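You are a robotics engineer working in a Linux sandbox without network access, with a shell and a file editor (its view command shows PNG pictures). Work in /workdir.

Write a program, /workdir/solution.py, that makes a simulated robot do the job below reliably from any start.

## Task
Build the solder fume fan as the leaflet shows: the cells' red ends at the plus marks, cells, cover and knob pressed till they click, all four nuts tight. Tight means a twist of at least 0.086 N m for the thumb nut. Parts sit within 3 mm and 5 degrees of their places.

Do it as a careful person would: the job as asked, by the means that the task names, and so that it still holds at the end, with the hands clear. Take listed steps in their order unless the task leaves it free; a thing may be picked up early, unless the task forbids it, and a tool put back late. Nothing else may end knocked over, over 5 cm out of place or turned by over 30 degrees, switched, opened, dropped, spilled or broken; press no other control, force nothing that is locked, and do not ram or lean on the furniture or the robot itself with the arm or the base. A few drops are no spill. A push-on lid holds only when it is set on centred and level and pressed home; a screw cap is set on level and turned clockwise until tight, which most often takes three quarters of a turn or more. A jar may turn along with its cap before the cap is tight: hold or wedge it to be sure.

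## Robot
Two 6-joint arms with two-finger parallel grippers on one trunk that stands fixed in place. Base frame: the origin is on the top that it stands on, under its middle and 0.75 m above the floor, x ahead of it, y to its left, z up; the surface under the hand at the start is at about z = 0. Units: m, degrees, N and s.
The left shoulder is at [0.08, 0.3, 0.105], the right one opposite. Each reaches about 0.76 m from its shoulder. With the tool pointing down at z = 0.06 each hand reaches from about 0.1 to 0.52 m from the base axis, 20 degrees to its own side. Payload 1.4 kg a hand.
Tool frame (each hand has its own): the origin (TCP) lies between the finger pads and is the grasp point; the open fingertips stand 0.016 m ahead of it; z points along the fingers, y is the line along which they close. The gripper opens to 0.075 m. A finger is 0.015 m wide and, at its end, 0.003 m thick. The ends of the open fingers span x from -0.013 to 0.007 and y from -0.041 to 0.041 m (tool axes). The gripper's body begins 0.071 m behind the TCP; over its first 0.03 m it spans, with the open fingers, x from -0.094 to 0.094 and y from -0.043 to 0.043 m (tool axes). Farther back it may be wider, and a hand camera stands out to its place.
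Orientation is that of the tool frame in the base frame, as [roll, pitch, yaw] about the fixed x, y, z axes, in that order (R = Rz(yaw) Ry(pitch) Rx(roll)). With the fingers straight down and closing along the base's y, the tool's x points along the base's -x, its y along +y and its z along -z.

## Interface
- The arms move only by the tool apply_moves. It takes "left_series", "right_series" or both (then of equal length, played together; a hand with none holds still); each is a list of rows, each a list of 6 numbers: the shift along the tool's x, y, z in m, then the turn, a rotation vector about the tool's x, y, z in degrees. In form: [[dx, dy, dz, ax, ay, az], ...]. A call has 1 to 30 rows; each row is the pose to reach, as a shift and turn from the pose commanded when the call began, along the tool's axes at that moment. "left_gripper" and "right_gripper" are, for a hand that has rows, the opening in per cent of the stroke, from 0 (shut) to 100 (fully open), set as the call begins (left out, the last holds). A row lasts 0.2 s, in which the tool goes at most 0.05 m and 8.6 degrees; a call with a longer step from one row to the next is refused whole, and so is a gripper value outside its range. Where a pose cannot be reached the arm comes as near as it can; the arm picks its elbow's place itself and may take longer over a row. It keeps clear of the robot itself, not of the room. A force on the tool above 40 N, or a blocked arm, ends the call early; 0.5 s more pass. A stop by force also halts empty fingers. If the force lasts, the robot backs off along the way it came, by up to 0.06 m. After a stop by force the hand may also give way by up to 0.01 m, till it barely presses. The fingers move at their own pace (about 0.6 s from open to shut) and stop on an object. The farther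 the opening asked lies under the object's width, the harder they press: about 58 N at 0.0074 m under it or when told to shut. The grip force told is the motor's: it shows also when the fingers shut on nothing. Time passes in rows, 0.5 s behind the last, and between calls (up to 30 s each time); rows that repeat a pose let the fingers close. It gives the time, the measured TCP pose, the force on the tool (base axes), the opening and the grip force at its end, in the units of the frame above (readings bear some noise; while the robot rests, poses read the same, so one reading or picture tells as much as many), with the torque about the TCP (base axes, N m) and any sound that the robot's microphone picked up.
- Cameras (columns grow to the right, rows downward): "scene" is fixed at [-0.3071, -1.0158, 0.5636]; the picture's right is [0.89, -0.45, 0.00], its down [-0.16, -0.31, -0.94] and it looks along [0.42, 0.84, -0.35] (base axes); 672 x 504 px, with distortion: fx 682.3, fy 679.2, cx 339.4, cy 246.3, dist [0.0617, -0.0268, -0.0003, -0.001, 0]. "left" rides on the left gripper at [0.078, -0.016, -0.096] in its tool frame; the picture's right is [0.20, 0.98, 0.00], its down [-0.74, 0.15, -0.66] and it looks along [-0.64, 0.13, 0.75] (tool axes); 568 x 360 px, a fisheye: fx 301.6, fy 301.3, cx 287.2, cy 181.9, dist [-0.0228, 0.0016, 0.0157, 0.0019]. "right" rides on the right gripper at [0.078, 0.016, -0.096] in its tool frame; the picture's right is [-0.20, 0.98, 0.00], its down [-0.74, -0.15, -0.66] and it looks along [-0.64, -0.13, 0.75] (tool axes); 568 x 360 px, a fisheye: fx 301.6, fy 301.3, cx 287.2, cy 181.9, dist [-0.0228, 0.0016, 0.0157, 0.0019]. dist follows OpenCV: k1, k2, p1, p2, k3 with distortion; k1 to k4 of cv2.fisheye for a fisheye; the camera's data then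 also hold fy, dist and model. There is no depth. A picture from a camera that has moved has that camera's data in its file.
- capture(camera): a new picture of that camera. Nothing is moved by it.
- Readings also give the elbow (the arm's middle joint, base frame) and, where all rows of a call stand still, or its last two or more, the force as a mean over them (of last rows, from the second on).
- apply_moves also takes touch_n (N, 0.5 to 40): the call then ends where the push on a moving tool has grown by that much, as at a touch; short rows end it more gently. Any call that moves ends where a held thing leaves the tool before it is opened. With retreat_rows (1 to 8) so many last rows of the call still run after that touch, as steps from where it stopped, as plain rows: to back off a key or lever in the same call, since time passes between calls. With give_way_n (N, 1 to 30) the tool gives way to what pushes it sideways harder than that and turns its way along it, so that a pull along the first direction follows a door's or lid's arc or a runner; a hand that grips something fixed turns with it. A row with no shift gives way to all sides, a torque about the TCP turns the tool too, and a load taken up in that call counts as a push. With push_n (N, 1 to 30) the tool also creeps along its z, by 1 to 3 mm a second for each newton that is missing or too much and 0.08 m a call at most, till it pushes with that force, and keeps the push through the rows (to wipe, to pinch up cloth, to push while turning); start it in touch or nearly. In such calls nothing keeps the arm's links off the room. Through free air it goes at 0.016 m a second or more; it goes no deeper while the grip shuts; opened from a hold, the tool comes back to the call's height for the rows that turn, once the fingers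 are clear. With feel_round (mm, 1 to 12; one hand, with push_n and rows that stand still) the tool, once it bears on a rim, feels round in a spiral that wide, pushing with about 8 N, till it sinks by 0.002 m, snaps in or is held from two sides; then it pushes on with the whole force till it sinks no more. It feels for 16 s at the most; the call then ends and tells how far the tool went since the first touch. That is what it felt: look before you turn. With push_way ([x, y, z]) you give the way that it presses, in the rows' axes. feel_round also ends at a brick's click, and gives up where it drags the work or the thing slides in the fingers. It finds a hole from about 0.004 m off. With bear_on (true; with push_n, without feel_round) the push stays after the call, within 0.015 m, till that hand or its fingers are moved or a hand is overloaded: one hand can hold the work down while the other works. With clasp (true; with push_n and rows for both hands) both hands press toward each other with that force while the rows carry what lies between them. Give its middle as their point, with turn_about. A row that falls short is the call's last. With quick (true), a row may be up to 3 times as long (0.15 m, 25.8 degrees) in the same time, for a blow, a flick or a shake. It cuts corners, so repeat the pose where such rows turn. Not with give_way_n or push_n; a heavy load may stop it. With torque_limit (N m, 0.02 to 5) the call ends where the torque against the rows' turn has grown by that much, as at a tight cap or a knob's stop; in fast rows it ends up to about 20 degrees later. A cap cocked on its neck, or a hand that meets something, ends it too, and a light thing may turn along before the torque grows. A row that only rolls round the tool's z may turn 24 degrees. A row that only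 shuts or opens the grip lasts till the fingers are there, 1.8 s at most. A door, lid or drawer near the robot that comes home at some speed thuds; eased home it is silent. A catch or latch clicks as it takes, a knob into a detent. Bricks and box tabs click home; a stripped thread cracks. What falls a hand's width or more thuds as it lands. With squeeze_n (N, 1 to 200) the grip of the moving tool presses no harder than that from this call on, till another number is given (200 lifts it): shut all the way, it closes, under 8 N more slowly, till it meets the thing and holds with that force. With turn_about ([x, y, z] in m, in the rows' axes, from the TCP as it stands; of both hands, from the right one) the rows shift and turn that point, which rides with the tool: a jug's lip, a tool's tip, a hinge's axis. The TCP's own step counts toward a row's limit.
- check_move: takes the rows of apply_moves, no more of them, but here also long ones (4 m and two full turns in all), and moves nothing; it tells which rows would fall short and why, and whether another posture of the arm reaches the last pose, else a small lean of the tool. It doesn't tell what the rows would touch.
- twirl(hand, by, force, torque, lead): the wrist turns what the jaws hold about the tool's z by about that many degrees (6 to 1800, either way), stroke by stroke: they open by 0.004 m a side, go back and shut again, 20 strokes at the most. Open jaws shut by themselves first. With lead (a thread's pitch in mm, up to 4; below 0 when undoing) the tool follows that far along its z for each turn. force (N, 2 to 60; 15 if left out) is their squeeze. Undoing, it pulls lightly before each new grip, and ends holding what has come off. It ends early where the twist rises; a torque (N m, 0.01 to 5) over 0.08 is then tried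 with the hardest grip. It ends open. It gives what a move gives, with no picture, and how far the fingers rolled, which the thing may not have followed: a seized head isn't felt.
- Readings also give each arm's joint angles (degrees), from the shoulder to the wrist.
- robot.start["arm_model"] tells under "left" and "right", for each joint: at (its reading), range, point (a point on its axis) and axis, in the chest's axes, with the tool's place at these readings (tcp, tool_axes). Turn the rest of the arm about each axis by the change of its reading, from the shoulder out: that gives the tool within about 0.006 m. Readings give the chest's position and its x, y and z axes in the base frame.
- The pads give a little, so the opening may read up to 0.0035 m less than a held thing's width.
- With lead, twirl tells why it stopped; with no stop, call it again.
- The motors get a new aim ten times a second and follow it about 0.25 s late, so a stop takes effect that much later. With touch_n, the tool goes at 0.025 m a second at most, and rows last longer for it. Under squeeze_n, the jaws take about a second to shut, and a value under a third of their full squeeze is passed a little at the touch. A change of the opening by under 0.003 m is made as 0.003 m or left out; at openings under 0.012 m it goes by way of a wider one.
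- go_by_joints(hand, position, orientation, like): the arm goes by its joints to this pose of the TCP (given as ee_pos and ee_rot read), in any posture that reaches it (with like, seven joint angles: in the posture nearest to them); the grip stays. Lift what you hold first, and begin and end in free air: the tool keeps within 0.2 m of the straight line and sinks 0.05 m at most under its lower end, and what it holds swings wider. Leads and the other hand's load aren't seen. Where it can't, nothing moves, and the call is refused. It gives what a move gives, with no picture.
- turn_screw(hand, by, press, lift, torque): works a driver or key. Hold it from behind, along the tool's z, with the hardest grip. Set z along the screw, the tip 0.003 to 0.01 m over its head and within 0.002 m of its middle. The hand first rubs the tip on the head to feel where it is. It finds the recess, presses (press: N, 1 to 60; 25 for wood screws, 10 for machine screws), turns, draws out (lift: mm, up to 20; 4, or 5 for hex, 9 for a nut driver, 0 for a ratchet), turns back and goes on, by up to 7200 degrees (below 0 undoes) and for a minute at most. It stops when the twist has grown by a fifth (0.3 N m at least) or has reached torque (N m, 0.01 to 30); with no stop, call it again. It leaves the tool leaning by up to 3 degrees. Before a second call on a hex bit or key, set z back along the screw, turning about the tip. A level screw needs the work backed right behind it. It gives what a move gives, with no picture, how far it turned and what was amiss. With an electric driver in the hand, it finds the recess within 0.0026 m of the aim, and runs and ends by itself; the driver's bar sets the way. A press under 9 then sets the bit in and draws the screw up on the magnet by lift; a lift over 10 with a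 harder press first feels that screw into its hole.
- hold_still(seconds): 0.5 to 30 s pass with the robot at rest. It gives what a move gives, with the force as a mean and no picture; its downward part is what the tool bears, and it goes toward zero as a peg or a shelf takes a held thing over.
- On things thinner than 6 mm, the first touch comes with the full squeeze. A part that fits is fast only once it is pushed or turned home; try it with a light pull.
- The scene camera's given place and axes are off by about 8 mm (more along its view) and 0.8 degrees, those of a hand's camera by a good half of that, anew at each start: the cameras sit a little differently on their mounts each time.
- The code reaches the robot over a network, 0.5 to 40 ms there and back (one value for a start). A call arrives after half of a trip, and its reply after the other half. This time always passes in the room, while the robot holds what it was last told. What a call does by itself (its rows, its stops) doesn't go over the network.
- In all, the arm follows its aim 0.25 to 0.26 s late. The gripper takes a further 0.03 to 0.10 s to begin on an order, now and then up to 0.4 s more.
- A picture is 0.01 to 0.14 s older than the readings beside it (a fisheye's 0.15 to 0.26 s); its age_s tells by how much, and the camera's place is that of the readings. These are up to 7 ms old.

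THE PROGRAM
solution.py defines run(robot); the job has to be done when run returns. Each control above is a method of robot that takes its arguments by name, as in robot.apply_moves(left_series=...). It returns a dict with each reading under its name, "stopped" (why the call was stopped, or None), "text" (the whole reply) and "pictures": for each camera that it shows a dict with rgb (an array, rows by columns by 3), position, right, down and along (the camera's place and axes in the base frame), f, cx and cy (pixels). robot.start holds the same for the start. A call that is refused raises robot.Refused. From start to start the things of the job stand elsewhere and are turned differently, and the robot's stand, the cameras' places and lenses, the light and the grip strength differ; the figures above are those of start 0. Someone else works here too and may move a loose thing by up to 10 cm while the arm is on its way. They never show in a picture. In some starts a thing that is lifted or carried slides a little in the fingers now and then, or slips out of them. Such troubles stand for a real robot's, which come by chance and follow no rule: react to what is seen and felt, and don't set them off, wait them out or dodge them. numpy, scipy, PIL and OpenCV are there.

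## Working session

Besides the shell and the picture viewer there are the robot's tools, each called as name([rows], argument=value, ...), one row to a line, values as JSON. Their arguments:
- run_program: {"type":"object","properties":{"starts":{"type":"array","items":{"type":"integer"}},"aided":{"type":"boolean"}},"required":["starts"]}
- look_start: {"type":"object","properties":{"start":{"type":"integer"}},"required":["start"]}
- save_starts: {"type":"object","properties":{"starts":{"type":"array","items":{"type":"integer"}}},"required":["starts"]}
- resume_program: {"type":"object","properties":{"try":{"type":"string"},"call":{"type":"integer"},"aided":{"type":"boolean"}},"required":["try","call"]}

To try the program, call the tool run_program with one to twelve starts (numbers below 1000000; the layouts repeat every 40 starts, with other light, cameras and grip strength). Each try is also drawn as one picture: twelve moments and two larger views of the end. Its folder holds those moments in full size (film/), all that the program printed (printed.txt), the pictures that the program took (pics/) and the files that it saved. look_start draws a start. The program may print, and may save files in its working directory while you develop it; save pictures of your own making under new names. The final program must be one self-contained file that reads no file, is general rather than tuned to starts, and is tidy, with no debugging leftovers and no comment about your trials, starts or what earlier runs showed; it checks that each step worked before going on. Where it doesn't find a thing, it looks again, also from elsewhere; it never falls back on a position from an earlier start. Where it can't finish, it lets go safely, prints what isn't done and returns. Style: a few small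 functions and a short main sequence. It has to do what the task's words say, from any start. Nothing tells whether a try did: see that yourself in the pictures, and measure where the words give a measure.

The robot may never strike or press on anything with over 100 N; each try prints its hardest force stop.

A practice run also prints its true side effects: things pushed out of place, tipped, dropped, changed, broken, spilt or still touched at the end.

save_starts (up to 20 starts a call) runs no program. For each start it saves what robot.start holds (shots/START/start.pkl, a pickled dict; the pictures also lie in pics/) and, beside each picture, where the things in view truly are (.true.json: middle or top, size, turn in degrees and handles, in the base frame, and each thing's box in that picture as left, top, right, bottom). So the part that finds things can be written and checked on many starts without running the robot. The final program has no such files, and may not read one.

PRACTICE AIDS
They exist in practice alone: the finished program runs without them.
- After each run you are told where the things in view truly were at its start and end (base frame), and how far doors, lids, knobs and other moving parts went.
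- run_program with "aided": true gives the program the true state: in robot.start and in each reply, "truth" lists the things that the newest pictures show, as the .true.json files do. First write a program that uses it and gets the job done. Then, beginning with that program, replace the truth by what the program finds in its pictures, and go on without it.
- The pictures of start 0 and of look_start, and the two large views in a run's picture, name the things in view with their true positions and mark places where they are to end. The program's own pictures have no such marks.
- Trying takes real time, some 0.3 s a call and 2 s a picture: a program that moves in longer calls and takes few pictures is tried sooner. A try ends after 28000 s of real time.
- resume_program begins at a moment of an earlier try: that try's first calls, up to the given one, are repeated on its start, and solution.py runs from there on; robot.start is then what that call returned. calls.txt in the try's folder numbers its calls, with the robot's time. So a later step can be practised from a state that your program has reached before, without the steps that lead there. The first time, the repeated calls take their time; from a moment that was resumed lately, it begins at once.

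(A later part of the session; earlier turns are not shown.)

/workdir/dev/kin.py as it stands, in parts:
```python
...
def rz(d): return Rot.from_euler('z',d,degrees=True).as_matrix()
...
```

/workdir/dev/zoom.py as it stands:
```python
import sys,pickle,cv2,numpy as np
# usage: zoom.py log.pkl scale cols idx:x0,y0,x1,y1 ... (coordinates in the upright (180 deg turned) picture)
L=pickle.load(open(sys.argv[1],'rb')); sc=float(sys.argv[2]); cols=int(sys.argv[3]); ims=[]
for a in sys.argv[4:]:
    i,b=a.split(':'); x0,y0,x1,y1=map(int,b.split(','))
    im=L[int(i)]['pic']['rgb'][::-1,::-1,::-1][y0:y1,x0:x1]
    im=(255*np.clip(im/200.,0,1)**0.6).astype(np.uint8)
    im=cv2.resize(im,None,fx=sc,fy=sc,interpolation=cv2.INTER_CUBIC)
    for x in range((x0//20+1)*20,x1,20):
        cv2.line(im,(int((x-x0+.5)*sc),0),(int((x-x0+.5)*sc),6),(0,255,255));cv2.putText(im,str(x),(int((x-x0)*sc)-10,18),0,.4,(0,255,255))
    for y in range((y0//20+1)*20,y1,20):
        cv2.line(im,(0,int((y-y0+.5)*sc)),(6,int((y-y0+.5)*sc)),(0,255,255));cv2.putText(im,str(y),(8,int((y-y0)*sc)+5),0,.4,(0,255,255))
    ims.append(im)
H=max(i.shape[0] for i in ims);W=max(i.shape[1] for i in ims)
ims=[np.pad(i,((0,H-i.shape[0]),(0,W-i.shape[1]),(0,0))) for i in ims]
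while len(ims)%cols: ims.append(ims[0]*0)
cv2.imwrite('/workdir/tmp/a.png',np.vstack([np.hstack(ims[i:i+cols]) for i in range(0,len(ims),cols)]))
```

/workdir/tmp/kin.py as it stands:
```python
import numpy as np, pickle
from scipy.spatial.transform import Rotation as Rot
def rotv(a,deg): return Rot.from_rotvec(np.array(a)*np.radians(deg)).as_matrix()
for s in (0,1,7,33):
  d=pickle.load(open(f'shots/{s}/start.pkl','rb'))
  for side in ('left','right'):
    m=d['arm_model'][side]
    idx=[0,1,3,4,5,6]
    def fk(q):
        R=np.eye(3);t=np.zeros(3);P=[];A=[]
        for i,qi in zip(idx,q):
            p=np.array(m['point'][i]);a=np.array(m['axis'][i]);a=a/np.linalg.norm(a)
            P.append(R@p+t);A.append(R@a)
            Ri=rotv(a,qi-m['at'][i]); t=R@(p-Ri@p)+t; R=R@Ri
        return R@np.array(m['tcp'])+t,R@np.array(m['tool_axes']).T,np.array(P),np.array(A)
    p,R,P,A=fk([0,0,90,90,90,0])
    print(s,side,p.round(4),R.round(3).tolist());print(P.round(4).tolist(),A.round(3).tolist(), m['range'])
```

View /workdir/tmp/a.png

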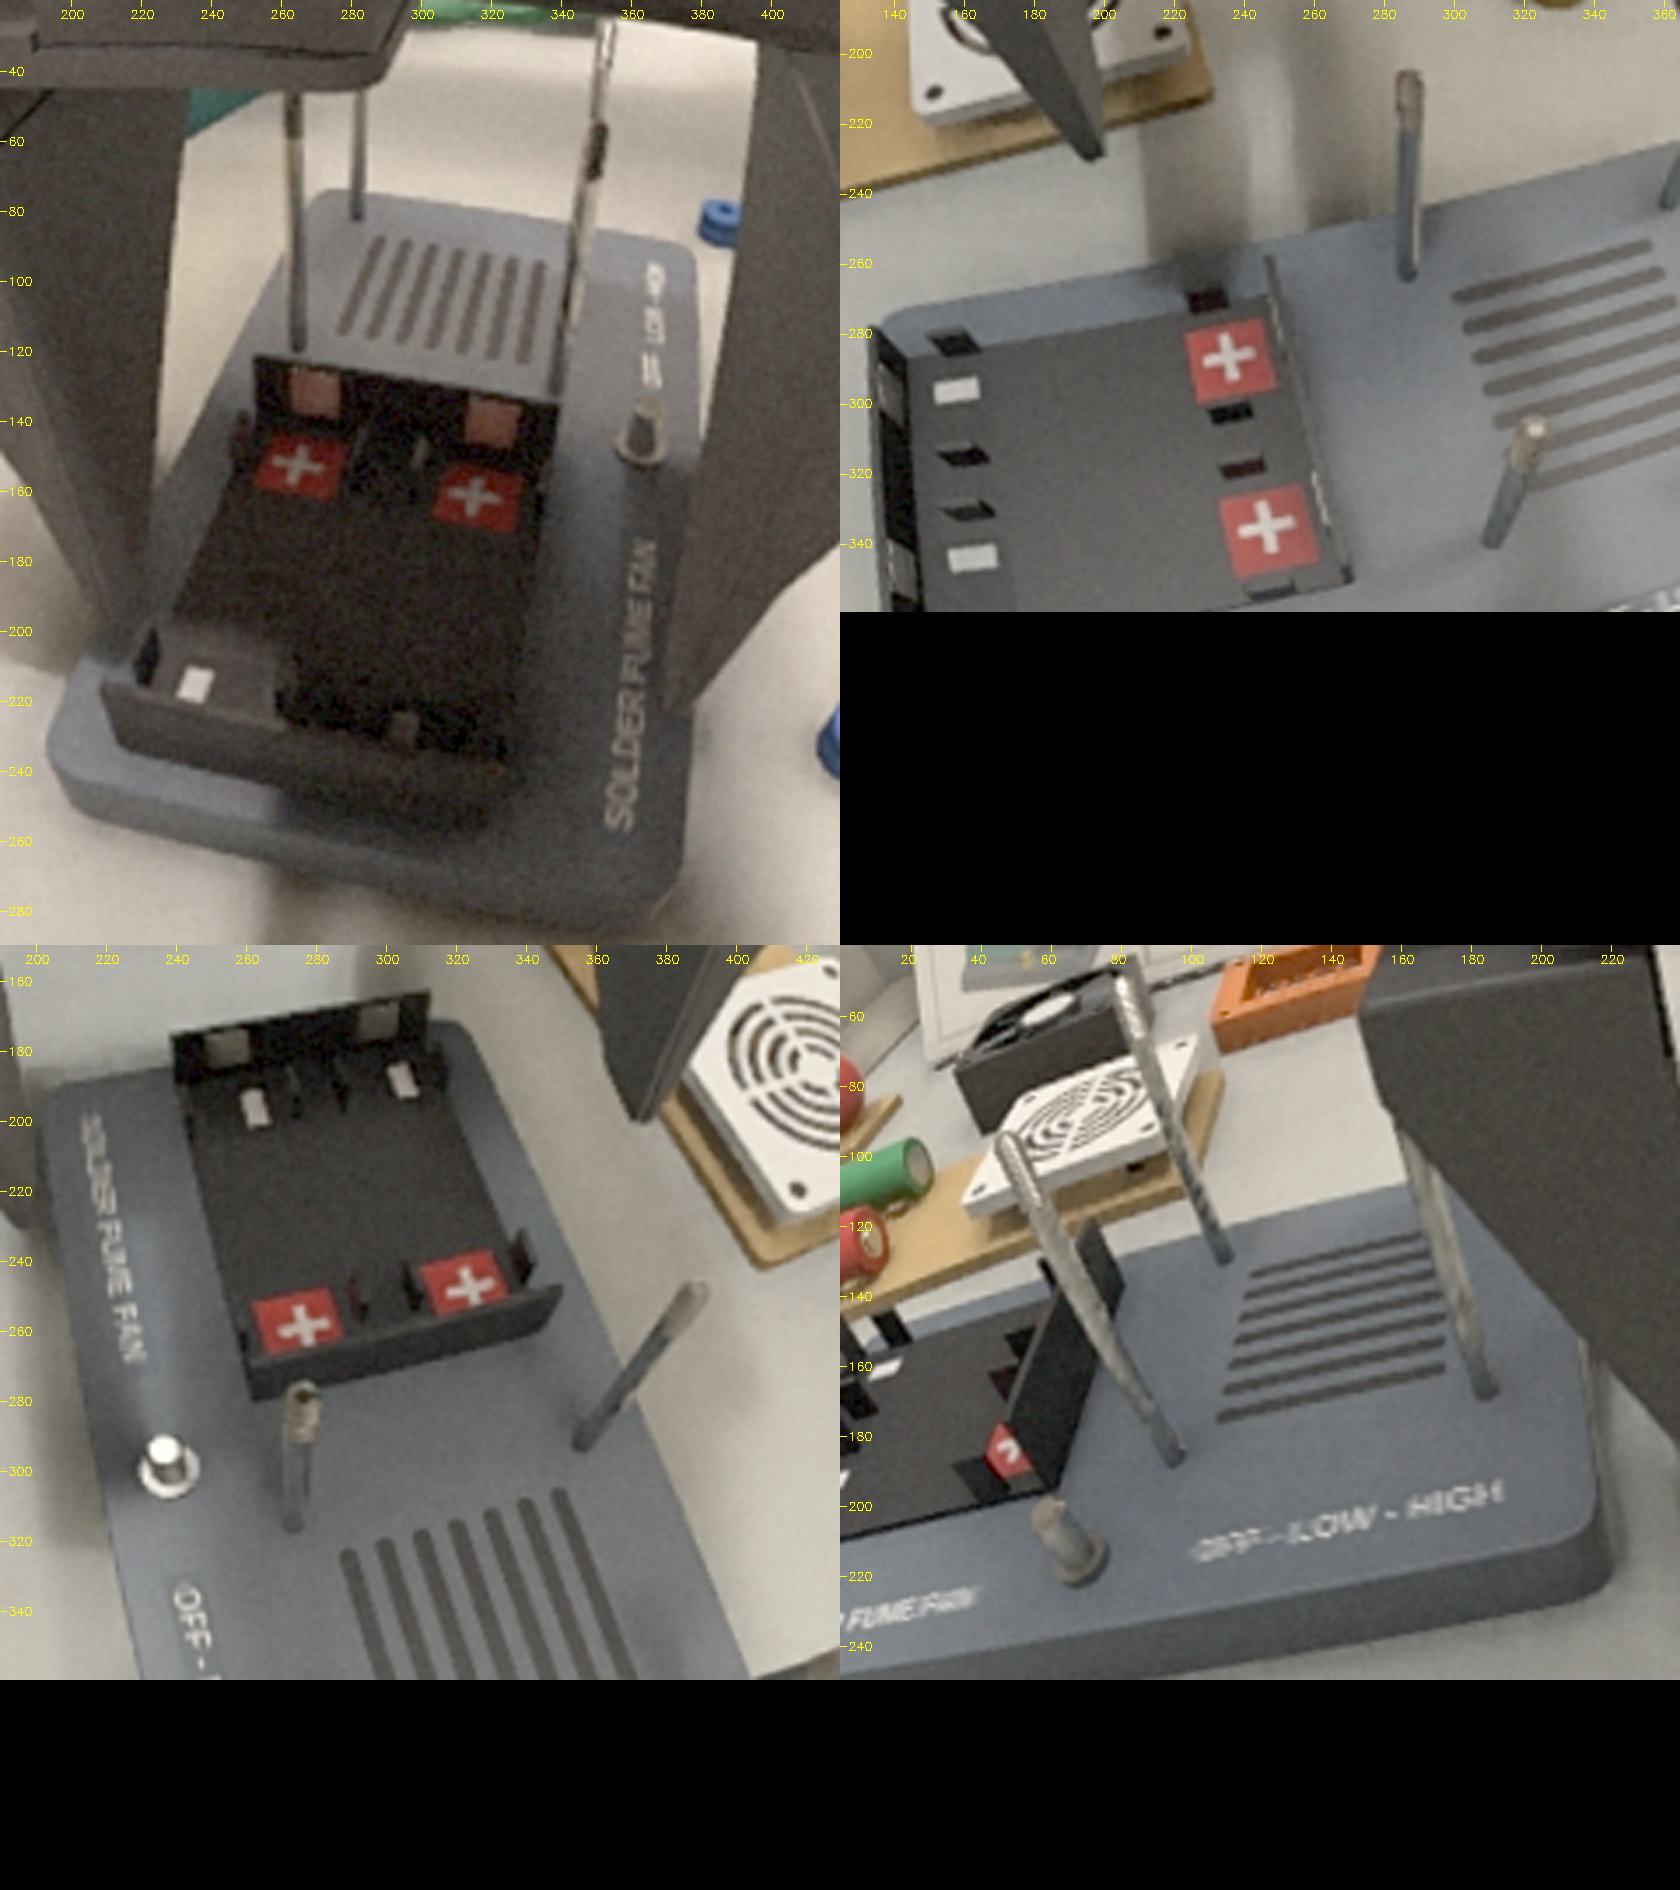

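```bash
cd /workdir; cat > dev/cam0.py <<'E'
from kin import *
import cv2
class Cam:
    def __init__(s,pic):
        s.rgb=pic['rgb']; s.p=np.array(pic['position'],float)
        U,_,V=np.linalg.svd(np.array([pic['right'],pic['down'],pic['along']],float).T); s.R=U@V
        s.f=np.array([pic['f'],pic['fy']]); s.c=np.array([pic['cx'],pic['cy']]); s.k=np.array(pic['dist'],float); s.model=pic['model']
    def pix(s,X):
        r=np.hypot(X[...,0],X[...,1])+1e-12; t=np.arctan2(r,X[...,2]); t2=t*t; k=s.k
        if s.model=='fisheye': d=t*(1+t2*(k[0]+t2*(k[1]+t2*(k[2]+t2*k[3]))))
        else:
            u=np.tan(np.minimum(t,1.2)); d=u*(1+k[0]*u**2+k[1]*u**4)
        return X[...,:2]*(d/r)[...,None]*s.f+s.c
    def proj(s,P): return s.pix((np.asarray(P,float)-s.p)@s.R)
    def ray(s,uv):
        m=(np.asarray(uv,float)-s.c)/s.f; d=np.hypot(m[...,0],m[...,1])+1e-12; t=d.copy(); k=s.k
        for _ in range(6):
            t2=t*t; t=d/(1+t2*(k[0]+t2*(k[1]+t2*(k[2]+t2*k[3]))))
        return np.concatenate([m*(np.sin(t)/d)[...,None],np.cos(t)[...,None]],-1)
    def plane(s,uv,z):
        d=s.ray(uv)@s.R.T; return s.p+d*((z-s.p[2])/d[...,2])[...,None]
E
cat > tmp/ov.py <<'E'
import sys;sys.path.insert(0,'dev')
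from cam0 import *
import pickle,json
L=pickle.load(open('runs/005_start4/log.pkl','rb'))
T=json.load(open('shots/4/pics/000_scene.true.json'))['things']
print(L[5]['truth'] if 0 else '', {k:v for k,v in L[5]['pic'].items() if k!='rgb'})
ims=[]
for i in (1,5,7,9,21,22):
    c=Cam(L[i]['pic']); im=(255*(c.rgb[:,:,::-1]/255.)**0.7).astype(np.uint8).copy()
    print(np.round(L[i]['R'].T@(c.p-L[i]['p']),4),np.round(L[i]['R'].T@c.R,3).T.tolist())
    for t in T:
        s=np.array(t['size'])/2
        P=np.array([[1,1,1],[1,-1,1],[-1,-1,1],[-1,1,1]])*s
        if 'base' in t['name']: P[:,2]=-0.025
        P=P@rz(t['yaw']).T+t['centre']
        Q=np.concatenate([np.linspace(P[k],P[(k+1)%4],8) for k in range(4)])
        cv2.polylines(im,[(c.proj(Q)*16).astype(np.int32)],True,(255,0,255),1,cv2.LINE_AA,4)
    ims.append(im[::-1,::-1])
cv2.imwrite('tmp/a.png',np.vstack([np.hstack(ims[i*2:i*2+2]) for i in range(3)]))
E
python3 tmp/ov.py
```

```text
 {'position': array([ 0.2061, -0.043 ,  0.1908]), 'right': array([-5.454e-01,  8.382e-01,  2.000e-04]), 'down': array([0.6327, 0.4115, 0.6561]), 'along': array([ 0.5498,  0.358 , -0.7547]), 'f': 301.6, 'cx': 287.2, 'cy': 181.9, 'fy': 301.3, 'dist': array([-0.0228,  0.0016,  0.0157,  0.0019]), 'model': 'fisheye', 'age_s': 0.222}
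[ 0.0778  0.0157 -0.0954] [[-0.2, 0.98, -0.0], [-0.739, -0.151, -0.656], [-0.643, -0.131, 0.755]]
[ 0.0785  0.0158 -0.0951] [[-0.202, 0.979, -0.001], [-0.738, -0.153, -0.657], [-0.644, -0.132, 0.754]]
[ 0.0784  0.0157 -0.0956] [[-0.201, 0.98, 0.001], [-0.739, -0.151, -0.656], [-0.643, -0.133, 0.755]]
[ 0.0786  0.0159 -0.0955] [[-0.201, 0.98, -0.0], [-0.739, -0.152, -0.656], [-0.643, -0.132, 0.755]]
[ 0.0789 -0.0172 -0.0958] [[0.205, 0.979, -0.0], [-0.738, 0.155, -0.657], [-0.643, 0.135, 0.754]]
[ 0.0778 -0.0179 -0.0957] [[0.204, 0.979, 0.001], [-0.738, 0.155, -0.657], [-0.643, 0.134, 0.754]]
```

View /workdir/tmp/a.png

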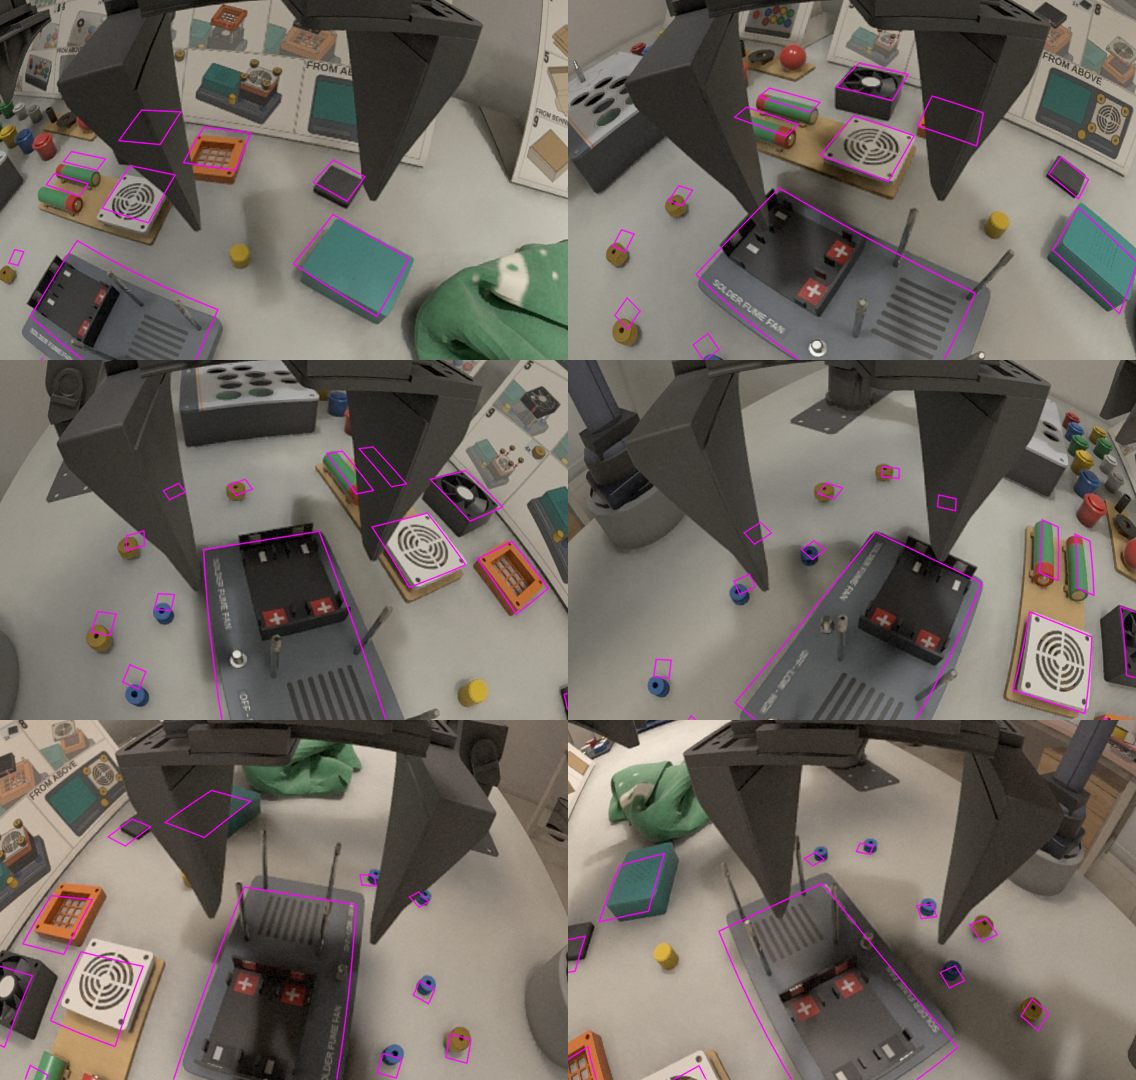

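```bash
cd /workdir; cat > dev/fit0.py <<'E'
from cam0 import *
from scipy.ndimage import map_coordinates, gaussian_filter
COL=dict(table=(1,1,1),slab=(.45,.48,.55),black=(.14,.14,.14),red=(.85,.17,.14),white=(1.2,1.2,1.2),teal=(.2,.58,.58),orange=(1.15,.45,.13),
 blue=(.15,.3,.65),brass=(.65,.47,.13),yellow=(1.05,.78,.12),green=(.25,.65,.3),slot=(.3,.28,.27),steel=(.6,.6,.58),hole=(.08,.08,.08),wood=(1.05,.75,.36))
def rect(w,h,r=0,at=(0,0)):
    a=np.radians(np.arange(0,91,22.5) if r else [0.]); out=[]
    for k,(sx,sy) in enumerate([(1,1),(-1,1),(-1,-1),(1,-1)]):
        out.append(np.c_[sx*(w/2-r)+r*np.cos(a+k*np.pi/2),sy*(h/2-r)+r*np.sin(a+k*np.pi/2)])
    return np.concatenate(out)+at
def disc(d,at=(0,0),n=24):
    a=np.arange(n)*2*np.pi/n
    return np.c_[np.cos(a),np.sin(a)]*d/2*(1+3.3/n**2)+at
def pose(p=(0,0,0),R=np.eye(3)):
    T=np.eye(4);T[:3,:3]=R;T[:3,3]=p;return T
def act(T,P): return P@T[:3,:3].T+T[:3,3]
class Prism:
    def __init__(s,outline,z0,z1,col,use=True,tag=''):
        o=np.array(outline,float)*1e-3; z0*=1e-3; z1*=1e-3
        s.col=np.array(COL[col]); s.use=use; s.tag=tag
        e=np.roll(o,-1,0)-o; ln=np.linalg.norm(e,axis=1); e/=ln[:,None]
        n=np.c_[e[:,1],-e[:,0],0*ln]
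        s.N=np.r_[[UP,-UP],n]; s.D=np.r_[z1,-z0,(n[:,:2]*o).sum(1)]
        P=[];T=[];F=[];step=min(0.003,ln.sum()/24)
        for k in range(len(o)):
            m=max(1,int(round(ln[k]/step)))
            for u in (np.arange(m)+.5)/m:
                for f,z in ((0,z1),(1,z0)):
                    if f and z1-z0<5e-4: continue
                    P.append([*(o[k]+u*ln[k]*e[k]),z]);T.append([*e[k],0]);F.append((f,k+2))
            m=int((z1-z0)/0.0025)
            for u in (np.arange(m)+.5)/max(m,1):
                P.append([*o[k],z0+u*(z1-z0)]);T.append(UP);F.append((k+2,(k-1)%len(o)+2))
        s.P,s.T,s.F=np.array(P),np.array(T),np.array(F)
    def hit(s,o,d):
        den=d@s.N.T; t=(s.D-s.N@o)/np.where(abs(den)<1e-12,1e-12,den)
        tin=np.where(den<0,t,-9); k=tin.argmax(1); t0=tin.max(1)
        return np.where((t0<=np.where(den>=0,t,9).min(1))&(t0>0),t0,9),k
class Body:
    def __init__(s,name,prisms,T,sig=None):
        s.name=name;s.prisms=prisms;s.T=T;s.sig=sig
def cast(bodies,o,d):
    best=np.full(len(d),8.); col=np.ones((len(d),3)); who=np.full(len(d),-1)
    for i,b in enumerate(bodies):
        R=b.T[:3,:3]; ol=(o-b.T[:3,3])@R; dl=d@R
        for pr in b.prisms:
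            t,k=pr.hit(ol,dl); m=t<best
            best[m]=t[m]; col[m]=pr.col*(0.55+0.45*np.clip(pr.N[k[m]]@R[2],0,1))[:,None]; who[m]=i
    return best,col,who
def samples(cam,bodies,mask=None):
    P=[];T=[];W=[];tag=[]
    for i,b in enumerate(bodies):
        ol=(cam.p-b.T[:3,3])@b.T[:3,:3]
        for pr in b.prisms:
            if not pr.use: continue
            fr=(pr.N@ol>pr.D)[pr.F]
            m=(fr[:,0]!=fr[:,1])|(fr.all(1)&(pr.F[:,0]<2))
            P.append(act(b.T,pr.P[m]));T.append(pr.T[m]@b.T[:3,:3].T);W+= [i]*m.sum();tag+=[pr.tag]*m.sum()
    P,T,W,tag=np.concatenate(P),np.concatenate(T),np.array(W),np.array(tag)
    uv=cam.proj(P); h,w=cam.rgb.shape[:2]
    ok=(uv>4).all(1)&(uv[:,0]<w-5)&(uv[:,1]<h-5)
    if mask is not None: ok[ok]&=~mask[uv[ok,1].astype(int),uv[ok,0].astype(int)]
    P,T,W,uv,tag=P[ok],T[ok],W[ok],uv[ok],tag[ok]
    t=cam.proj(P+T*1e-4)-uv; t/=np.linalg.norm(t,axis=1)[:,None]; n=np.c_[-t[:,1],t[:,0]]
    dist=np.linalg.norm(P-cam.p,axis=1)
    d=np.concatenate([(P-cam.p)/dist[:,None]]+[cam.ray(uv+n*k)@cam.R.T for k in (-1,1)])
    tt,col,who=cast(bodies,cam.p,d); tt=tt.reshape(3,-1); col=col.reshape(3,-1,3)
    dc=np.log(col[2]/col[1])@MIX.T; s=np.linalg.norm(dc,axis=1)
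    ok=(tt[0]>dist-5e-4)&(s>0.2)
    return dict(P=P[ok],W=W[ok],uv=uv[ok],n=n[ok],t=t[ok],dc=(dc/(s+1e-9)[:,None])[ok],s=s[ok],tag=tag[ok])
MIX=np.array([[.33,.34,.33],[1,-1,0],[.5,.5,-1.]])
def match(img,S,reach):
    k=np.arange(-reach-1,reach+1.1,.5)
    q=S['uv'][:,None,None]+k[None,:,None,None]*S['n'][:,None,None]+np.array([-1.2,0,1.2])[None,None,:,None]*S['t'][:,None,None]
    q=q.astype(np.float32).reshape(len(q),-1,2)
    pr=cv2.remap(img,q[...,0],q[...,1],cv2.INTER_LINEAR,borderMode=cv2.BORDER_REPLICATE).reshape(len(q),-1,3,3).mean(2)
    g=pr[:,4:]-pr[:,:-4]; k=k[2:-2]
    lg=np.log(pr+6); lg=(lg[:,4:]-lg[:,:-4])@MIX.T
    sc=(lg*S['dc'][:,None]).sum(2); sc=np.minimum(sc-0.3*np.sqrt(np.maximum((lg**2).sum(2)-sc**2,0)),S['s'][:,None]*.6+.2*sc)
    j=(sc*np.exp(-.5*(k/reach)**2)).argmax(1); i=np.arange(len(j))
    val=sc[i,j]
    # centre of the step in plain grey values
    gd=g[i,j]/(np.linalg.norm(g[i,j],axis=1)[:,None]+1e-6); lin=(g*gd[:,None]).sum(2)
    off=k[j]
    for _ in range(3):
        w=np.maximum(lin,0)**2*np.exp(-.5*((k-off[:,None])/1.2)**2)+1e-9; off=(w*k).sum(1)/w.sum(1)
    return off,val
def skew(v):
    z=0*v[...,0]; return np.stack([np.stack([z,-v[...,2],v[...,1]],-1),np.stack([v[...,2],z,-v[...,0]],-1),np.stack([-v[...,1],v[...,0],z],-1)],-2)
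def normal_grad(cam,P,n):
    uv=cam.proj(P)
    return np.stack([((cam.proj(P+e*1e-5)-uv)*n).sum(1)/1e-5 for e in np.eye(3)],1)
def fit_cam(cam,bodies,mask,reaches=(20,14,8,5,3,2,2)):
    img=cv2.GaussianBlur(cam.rgb.astype(np.float32),(0,0),.5)
    for reach in reaches:
        S=samples(cam,bodies,mask); off,val=match(img,S,reach)
        G=normal_grad(cam,S['P'],S['n']); J=-np.c_[G,np.cross(S['P']-cam.p,G)]
        w0=np.clip((val-.05)/.15,0,1); x=np.zeros(6)
        for c in np.geomspace(reach,max(reach/4,.5),8):
            r=off-J@x; w=w0/(1+(r/c)**2)**2
            H=J.T@(J*w[:,None])+np.diag(1/np.r_[[.01]*3,[.05]*3]**2)*c*c
            x=np.linalg.solve(H,J.T@(w*off))
        cam.p=cam.p+x[:3]; cam.R=Rot.from_rotvec(x[3:]).as_matrix()@cam.R
    S.update(off=off-J@x,w=w,val=val,G=G)
    return S
def draw(cam,S,sc=2):
    im=(255*np.clip(cam.rgb[:,:,::-1]/220.,0,1)**0.7).astype(np.uint8)
    im=cv2.resize(im,None,fx=sc,fy=sc,interpolation=cv2.INTER_CUBIC)
    for uv,w in zip(cam.proj(S['P']),S.get('w',np.ones(len(S['P'])))):
        cv2.circle(im,tuple((((uv+.5)*sc-.5)*16).astype(int).tolist()),16,(0,255,0) if w>.25 else (255,0,255),-1,cv2.LINE_AA,4)
    return im[::-1,::-1]
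E
cat > tmp/f1.py <<'E'
import sys;sys.path.insert(0,'dev')
from fit0 import *
import pickle,json,time
L=pickle.load(open('runs/005_start4/log.pkl','rb'))
T=json.load(open('shots/4/pics/000_scene.true.json'))['things']
M={'fume fan base':[Prism(rect(162,92,8),0,12,'slab')],'rubber spacer':[Prism(disc(13),0,9,'blue')],'square fan':[Prism(rect(60,60,3),0,25,'black')],
'filter frame':[Prism(rect(60,60,3),0,12,'orange')],'carbon filter':[Prism(rect(39,39),0,9.5,'black')],'fan guard':[Prism(rect(60,60,3),13,18,'white')],
'thumb nut':[Prism(disc(17),0,12,'brass')],'cell cover':[Prism(rect(76,58,3),0,24,'teal')]}
B=[Body(t['name'],M[t['name']],pose([*t['centre'][:2],0],rz(t['yaw']))) for t in T if t['name'] in M]
ims=[];out={}
for i,l in enumerate(L):
    c=Cam(l['pic']);p0,R0=c.p.copy(),c.R.copy();t=time.time()
    S=fit_cam(c,B,None)
    print(i,l['side'],l['q'].round(0),((c.p-p0)*1e3).round(1),Rot.from_matrix(c.R@R0.T).as_rotvec(degrees=True).round(1),len(S['w']),(S['w']>.25).mean().round(2),round(time.time()-t,2))
    ims.append(draw(c,S,1.5)); out[i]=(c.p,c.R)
pickle.dump(out,open('tmp/cams5.pkl','wb'))
ims=[ims[i] for i in (1,5,7,9,21,22)]
cv2.imwrite('tmp/a.png',np.vstack([np.hstack(ims[i*2:i*2+2]) for i in range(3)]))
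E
python3 tmp/f1.py
```

```text
0 right [ 7. 10. 90. 80. 90. -3.] [-2.5 11.2 -6.1] [-1.6 -2.2 -3.5] 533 0.66 0.09
1 right [33. 22. 75. 84. 90.  3.] [-8.1 16.1 -9.7] [-1.  -3.2 -3.3] 745 0.47 0.11
2 right [46. 25. 73. 81. 90. 46.] [ -3.6  13.9 -14.4] [-0.6 -3.3 -3.3] 714 0.39 0.1
3 right [46. 25. 80. 74. 90. 46.] [ -2.8  13.4 -15.1] [-0.6 -3.4 -3.2] 752 0.32 0.1
4 right [54. 32. 62. 85. 90.  9.] [ -8.8  16.5 -10.8] [-0.5 -2.5 -3.5] 823 0.49 0.12
5 right [54. 32. 70. 78. 90.  9.] [ -7.9  15.4 -10.9] [-0.4 -2.5 -3.4] 835 0.45 0.13
6 right [ 62.  30.  66.  84.  90. -28.] [-17.3  11.8  -9.3] [-0.2 -3.  -3.5] 745 0.44 0.11
7 right [ 62.  30.  74.  77.  90. -28.] [-17.9  11.5  -9.5] [-0.3 -3.  -3.5] 737 0.44 0.1
8 right [ 67.  20.  81.  79.  90. -68.] [-16.9   3.2  -5.2] [ 0.2 -2.7 -3.2] 606 0.42 0.09
9 right [ 67.  20.  88.  72.  90. -68.] [-17.4   2.2  -5.1] [ 0.4 -2.7 -3.2] 584 0.41 0.09
10 right [38.  6. 96. 79. 90. 38.] [ -3.5  13.9 -11.9] [-0.7 -3.1 -3.1] 759 0.49 0.1
11 right [42. 12. 92. 77. 90. 82.] [ 3.9  5.1 -9.4] [-0.1 -2.7 -3.3] 736 0.6 0.1
12 right [42. 12. 98. 70. 90. 82.] [ 4.5  5.4 -9.3] [-0.1 -2.6 -3.3] 712 0.57 0.1
13 right [38.  5. 96. 79. 90. 38.] [ -3.6  14.7 -12.3] [-0.9 -3.  -3.3] 767 0.52 0.12
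14 right [ 45.   2. 125.  53.  90.  45.] [  1.2  10.3 -14.9] [-0.3 -3.3 -3.1] 890 0.31 0.13
15 right [21. 22. 95. 63. 90. 21.] [ 1.7 10.7 -7.5] [-1.  -1.9 -3.4] 375 0.72 0.06
16 left [ 7. 10. 90. 80. 90. -3.] [-5.3  4.5  5.3] [-0.6  0.5  1.4] 489 0.53 0.07
17 left [24. 26. 84. 69. 90. 24.] [-2.5  4.3  5.2] [-0.4  1.3  1.6] 381 0.54 0.06
18 left [ 40.  37.  69.  73.  90. -20.] [-0.5  8.   0.9] [0.3 0.1 1.3] 809 0.32 0.12
19 left [ 34.  44.  60.  75.  90. -56.] [0.7 7.1 1.8] [ 0.1 -0.2  1.3] 871 0.35 0.13
20 left [ 33.   5. 123.  53.  90.  33.] [-5.   2.8  0.3] [0.4 0.1 1.1] 660 0.34 0.1
21 left [ 61.  27.  78.  75.  90. -29.] [3.7 7.7 0.8] [0.8 0.5 1.3] 873 0.42 0.12
22 left [ 66.  19.  89.  72.  90. -69.] [5.4 4.7 0.6] [1.  0.3 1.5] 655 0.54 0.09
23 left [54. 30. 74. 76. 90.  9.] [-0.2  6.   2.2] [0.8 0.9 1.1] 831 0.42 0.11
24 left [ 57.  19. 100.  61.  90. -33.] [3.8 7.8 2.1] [0.8 0.6 1.4] 1015 0.34 0.13
```

View /workdir/tmp/a.png

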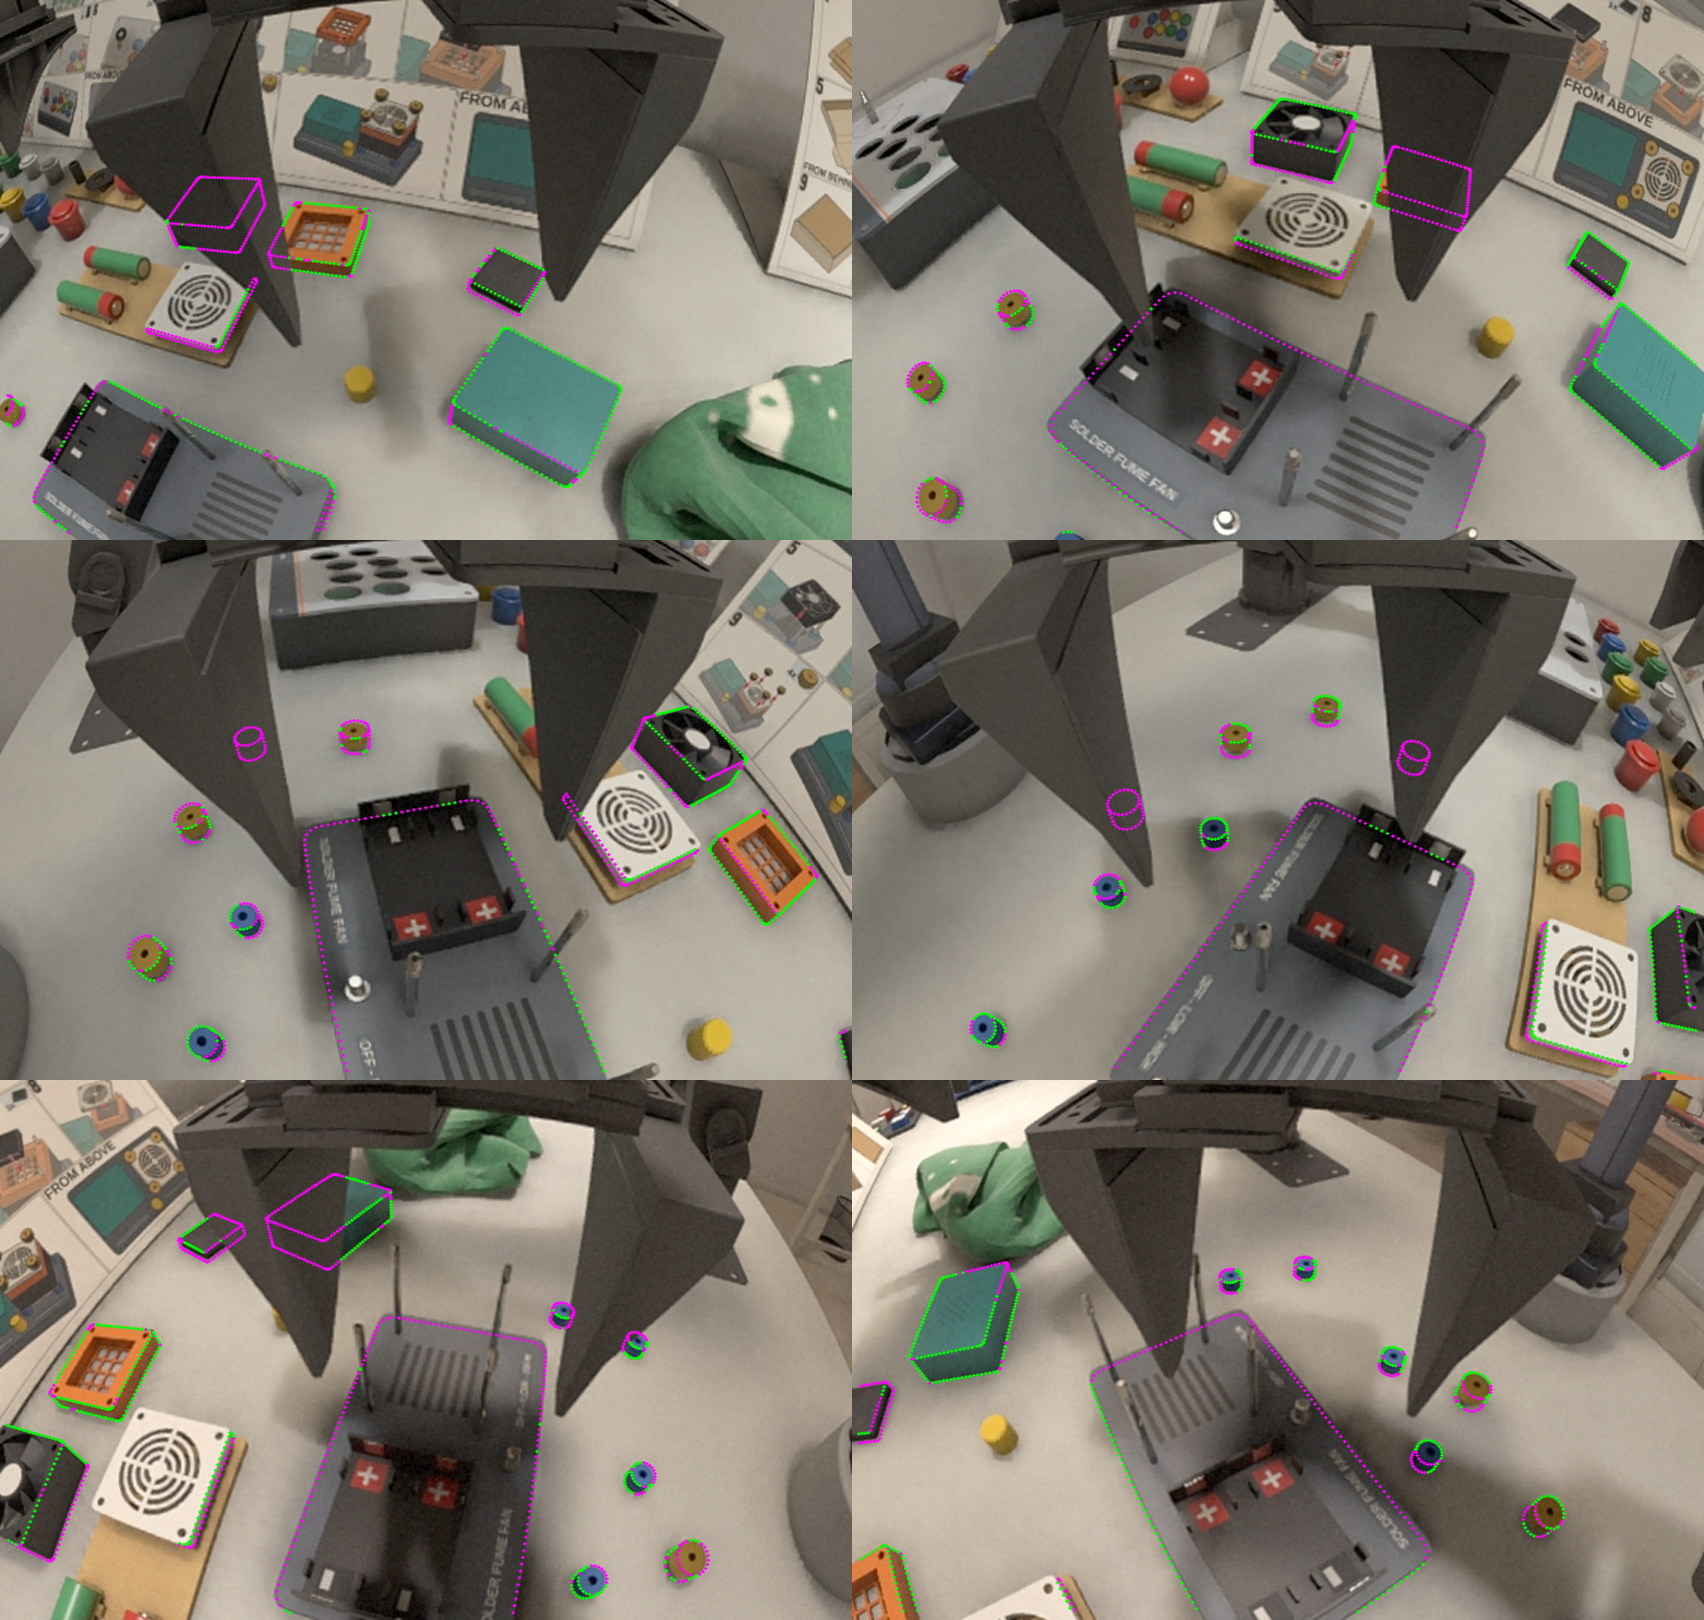

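```bash
cd /workdir; cat > tmp/f2.py <<'E'
exec(open('tmp/f1.py').read().split('ims=[]')[0])
C=pickle.load(open('tmp/cams5.pkl','rb'))
best=[]
for h in (13,14,15,16,17,18):
    B[0].prisms=[Prism(rect(162,92,8),0,h,'slab')]; tot=0
    for i in (3,5,7,9,12,14,21,22,23,24):
        c=Cam(L[i]['pic']);c.p,c.R=C[i]; S=fit_cam(c,B,None,(4,3,2,2)); tot+=S['w'].sum()
    print(h,tot); best.append((tot,h))
h=max(best)[1]; B[0].prisms=[Prism(rect(162,92,8),0,h,'slab')]
ims=[]
for i in range(len(L)):
    c=Cam(L[i]['pic']);c.p,c.R=C[i]; S=fit_cam(c,B,None,(4,3,2,2)); C[i]=(c.p,c.R)
    if i in (3,7,12,22):
        k=5
        X,Y=np.meshgrid(np.arange(-85,85,1/k),np.arange(50,-50,-1/k))
        uv=c.proj(act(B[0].T,np.stack([X,Y,0*X+h],-1)*1e-3)).astype(np.float32)
        im=cv2.remap(c.rgb[:,:,::-1],uv[...,0],uv[...,1],cv2.INTER_CUBIC); im=(255*np.clip(im/200.,0,1)**0.6).astype(np.uint8)
        for x in range(-80,81,10):
            cv2.putText(im,str(x),((x+85)*k-8,12),0,.35,(0,255,255))
            for y in range(-40,41,10): cv2.circle(im,((x+85)*k,(50-y)*k),1,(0,255,255),-1)
        for y in range(-40,41,10): cv2.putText(im,str(y),(0,(50-y)*k+4),0,.35,(0,255,255))
        ims.append(im)
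pickle.dump(C,open('tmp/cams5.pkl','wb'))
cv2.imwrite('tmp/a.png',np.vstack([np.hstack(ims[i*2:i*2+2]) for i in range(2)]))
E
python3 tmp/f2.py
```

```text
13 2539.3768433219457
14 2761.99077694713
15 3065.6602229126274
16 2963.270532839476
17 2645.277850945694
18 2535.810621542377
```

View /workdir/tmp/a.png

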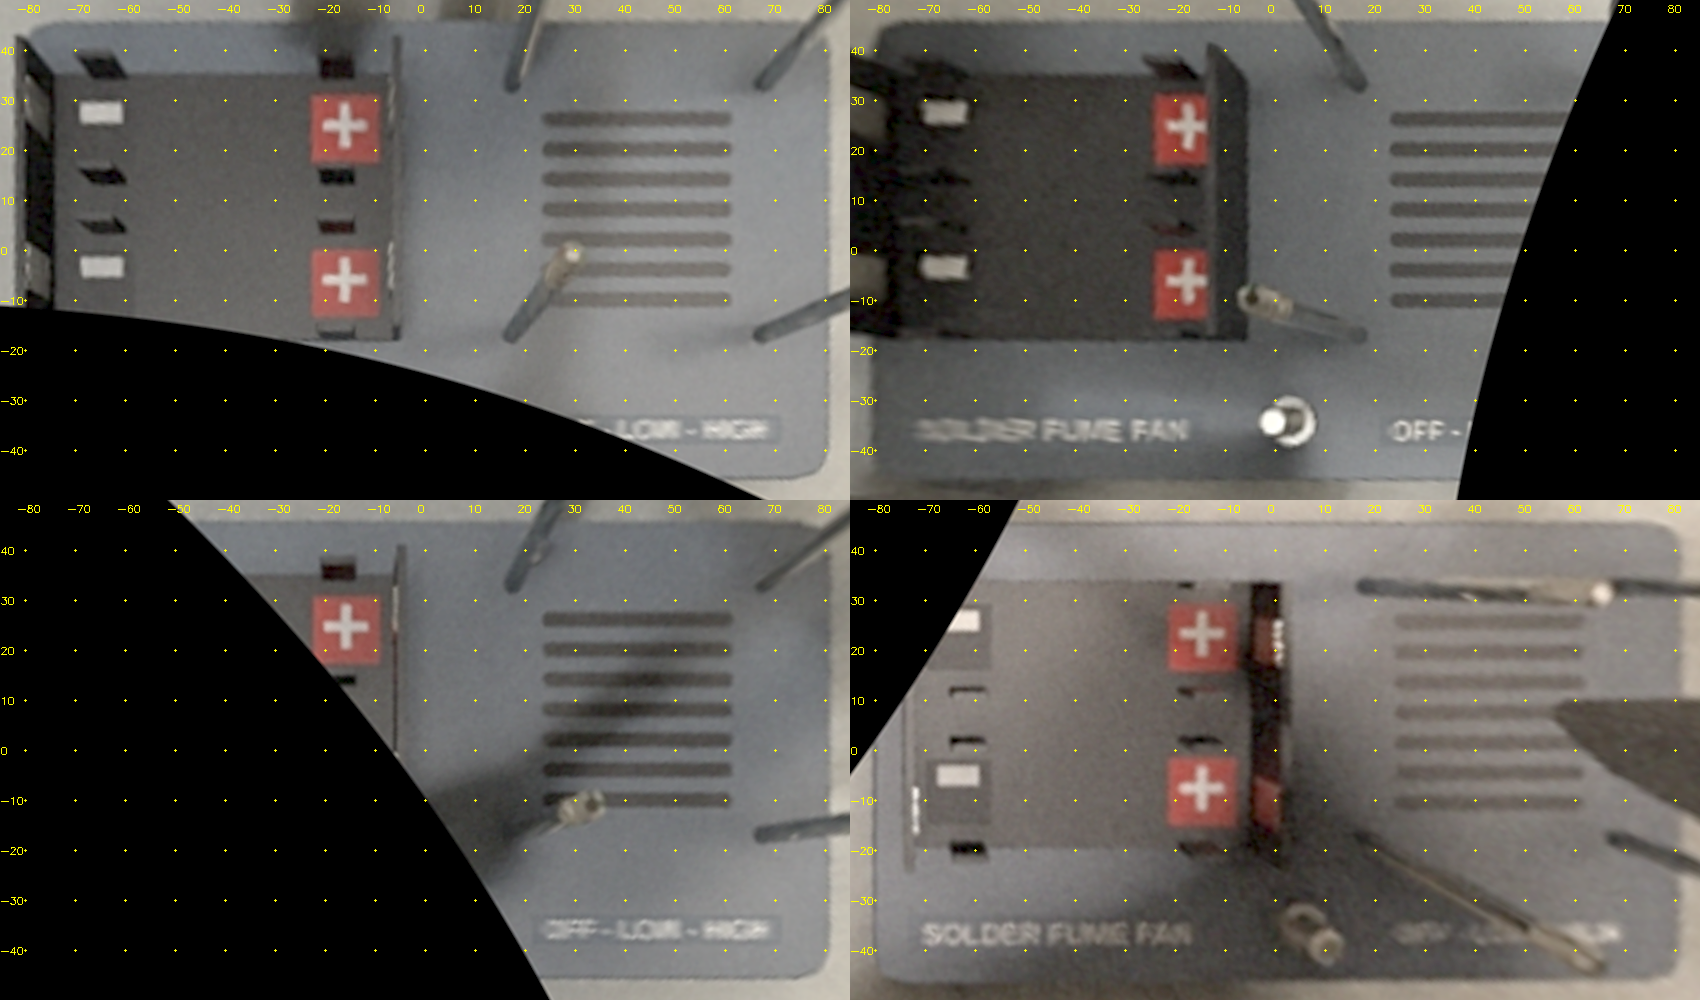

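```bash
cd /workdir; python3 dev/zoom.py runs/005_start4/log.pkl 3.4 3 20:205,160,365,360 14:220,160,380,360 19:175,70,335,280 18:230,140,390,290 17:210,180,370,320 13:200,80,360,230
```

```text
(no output)
```

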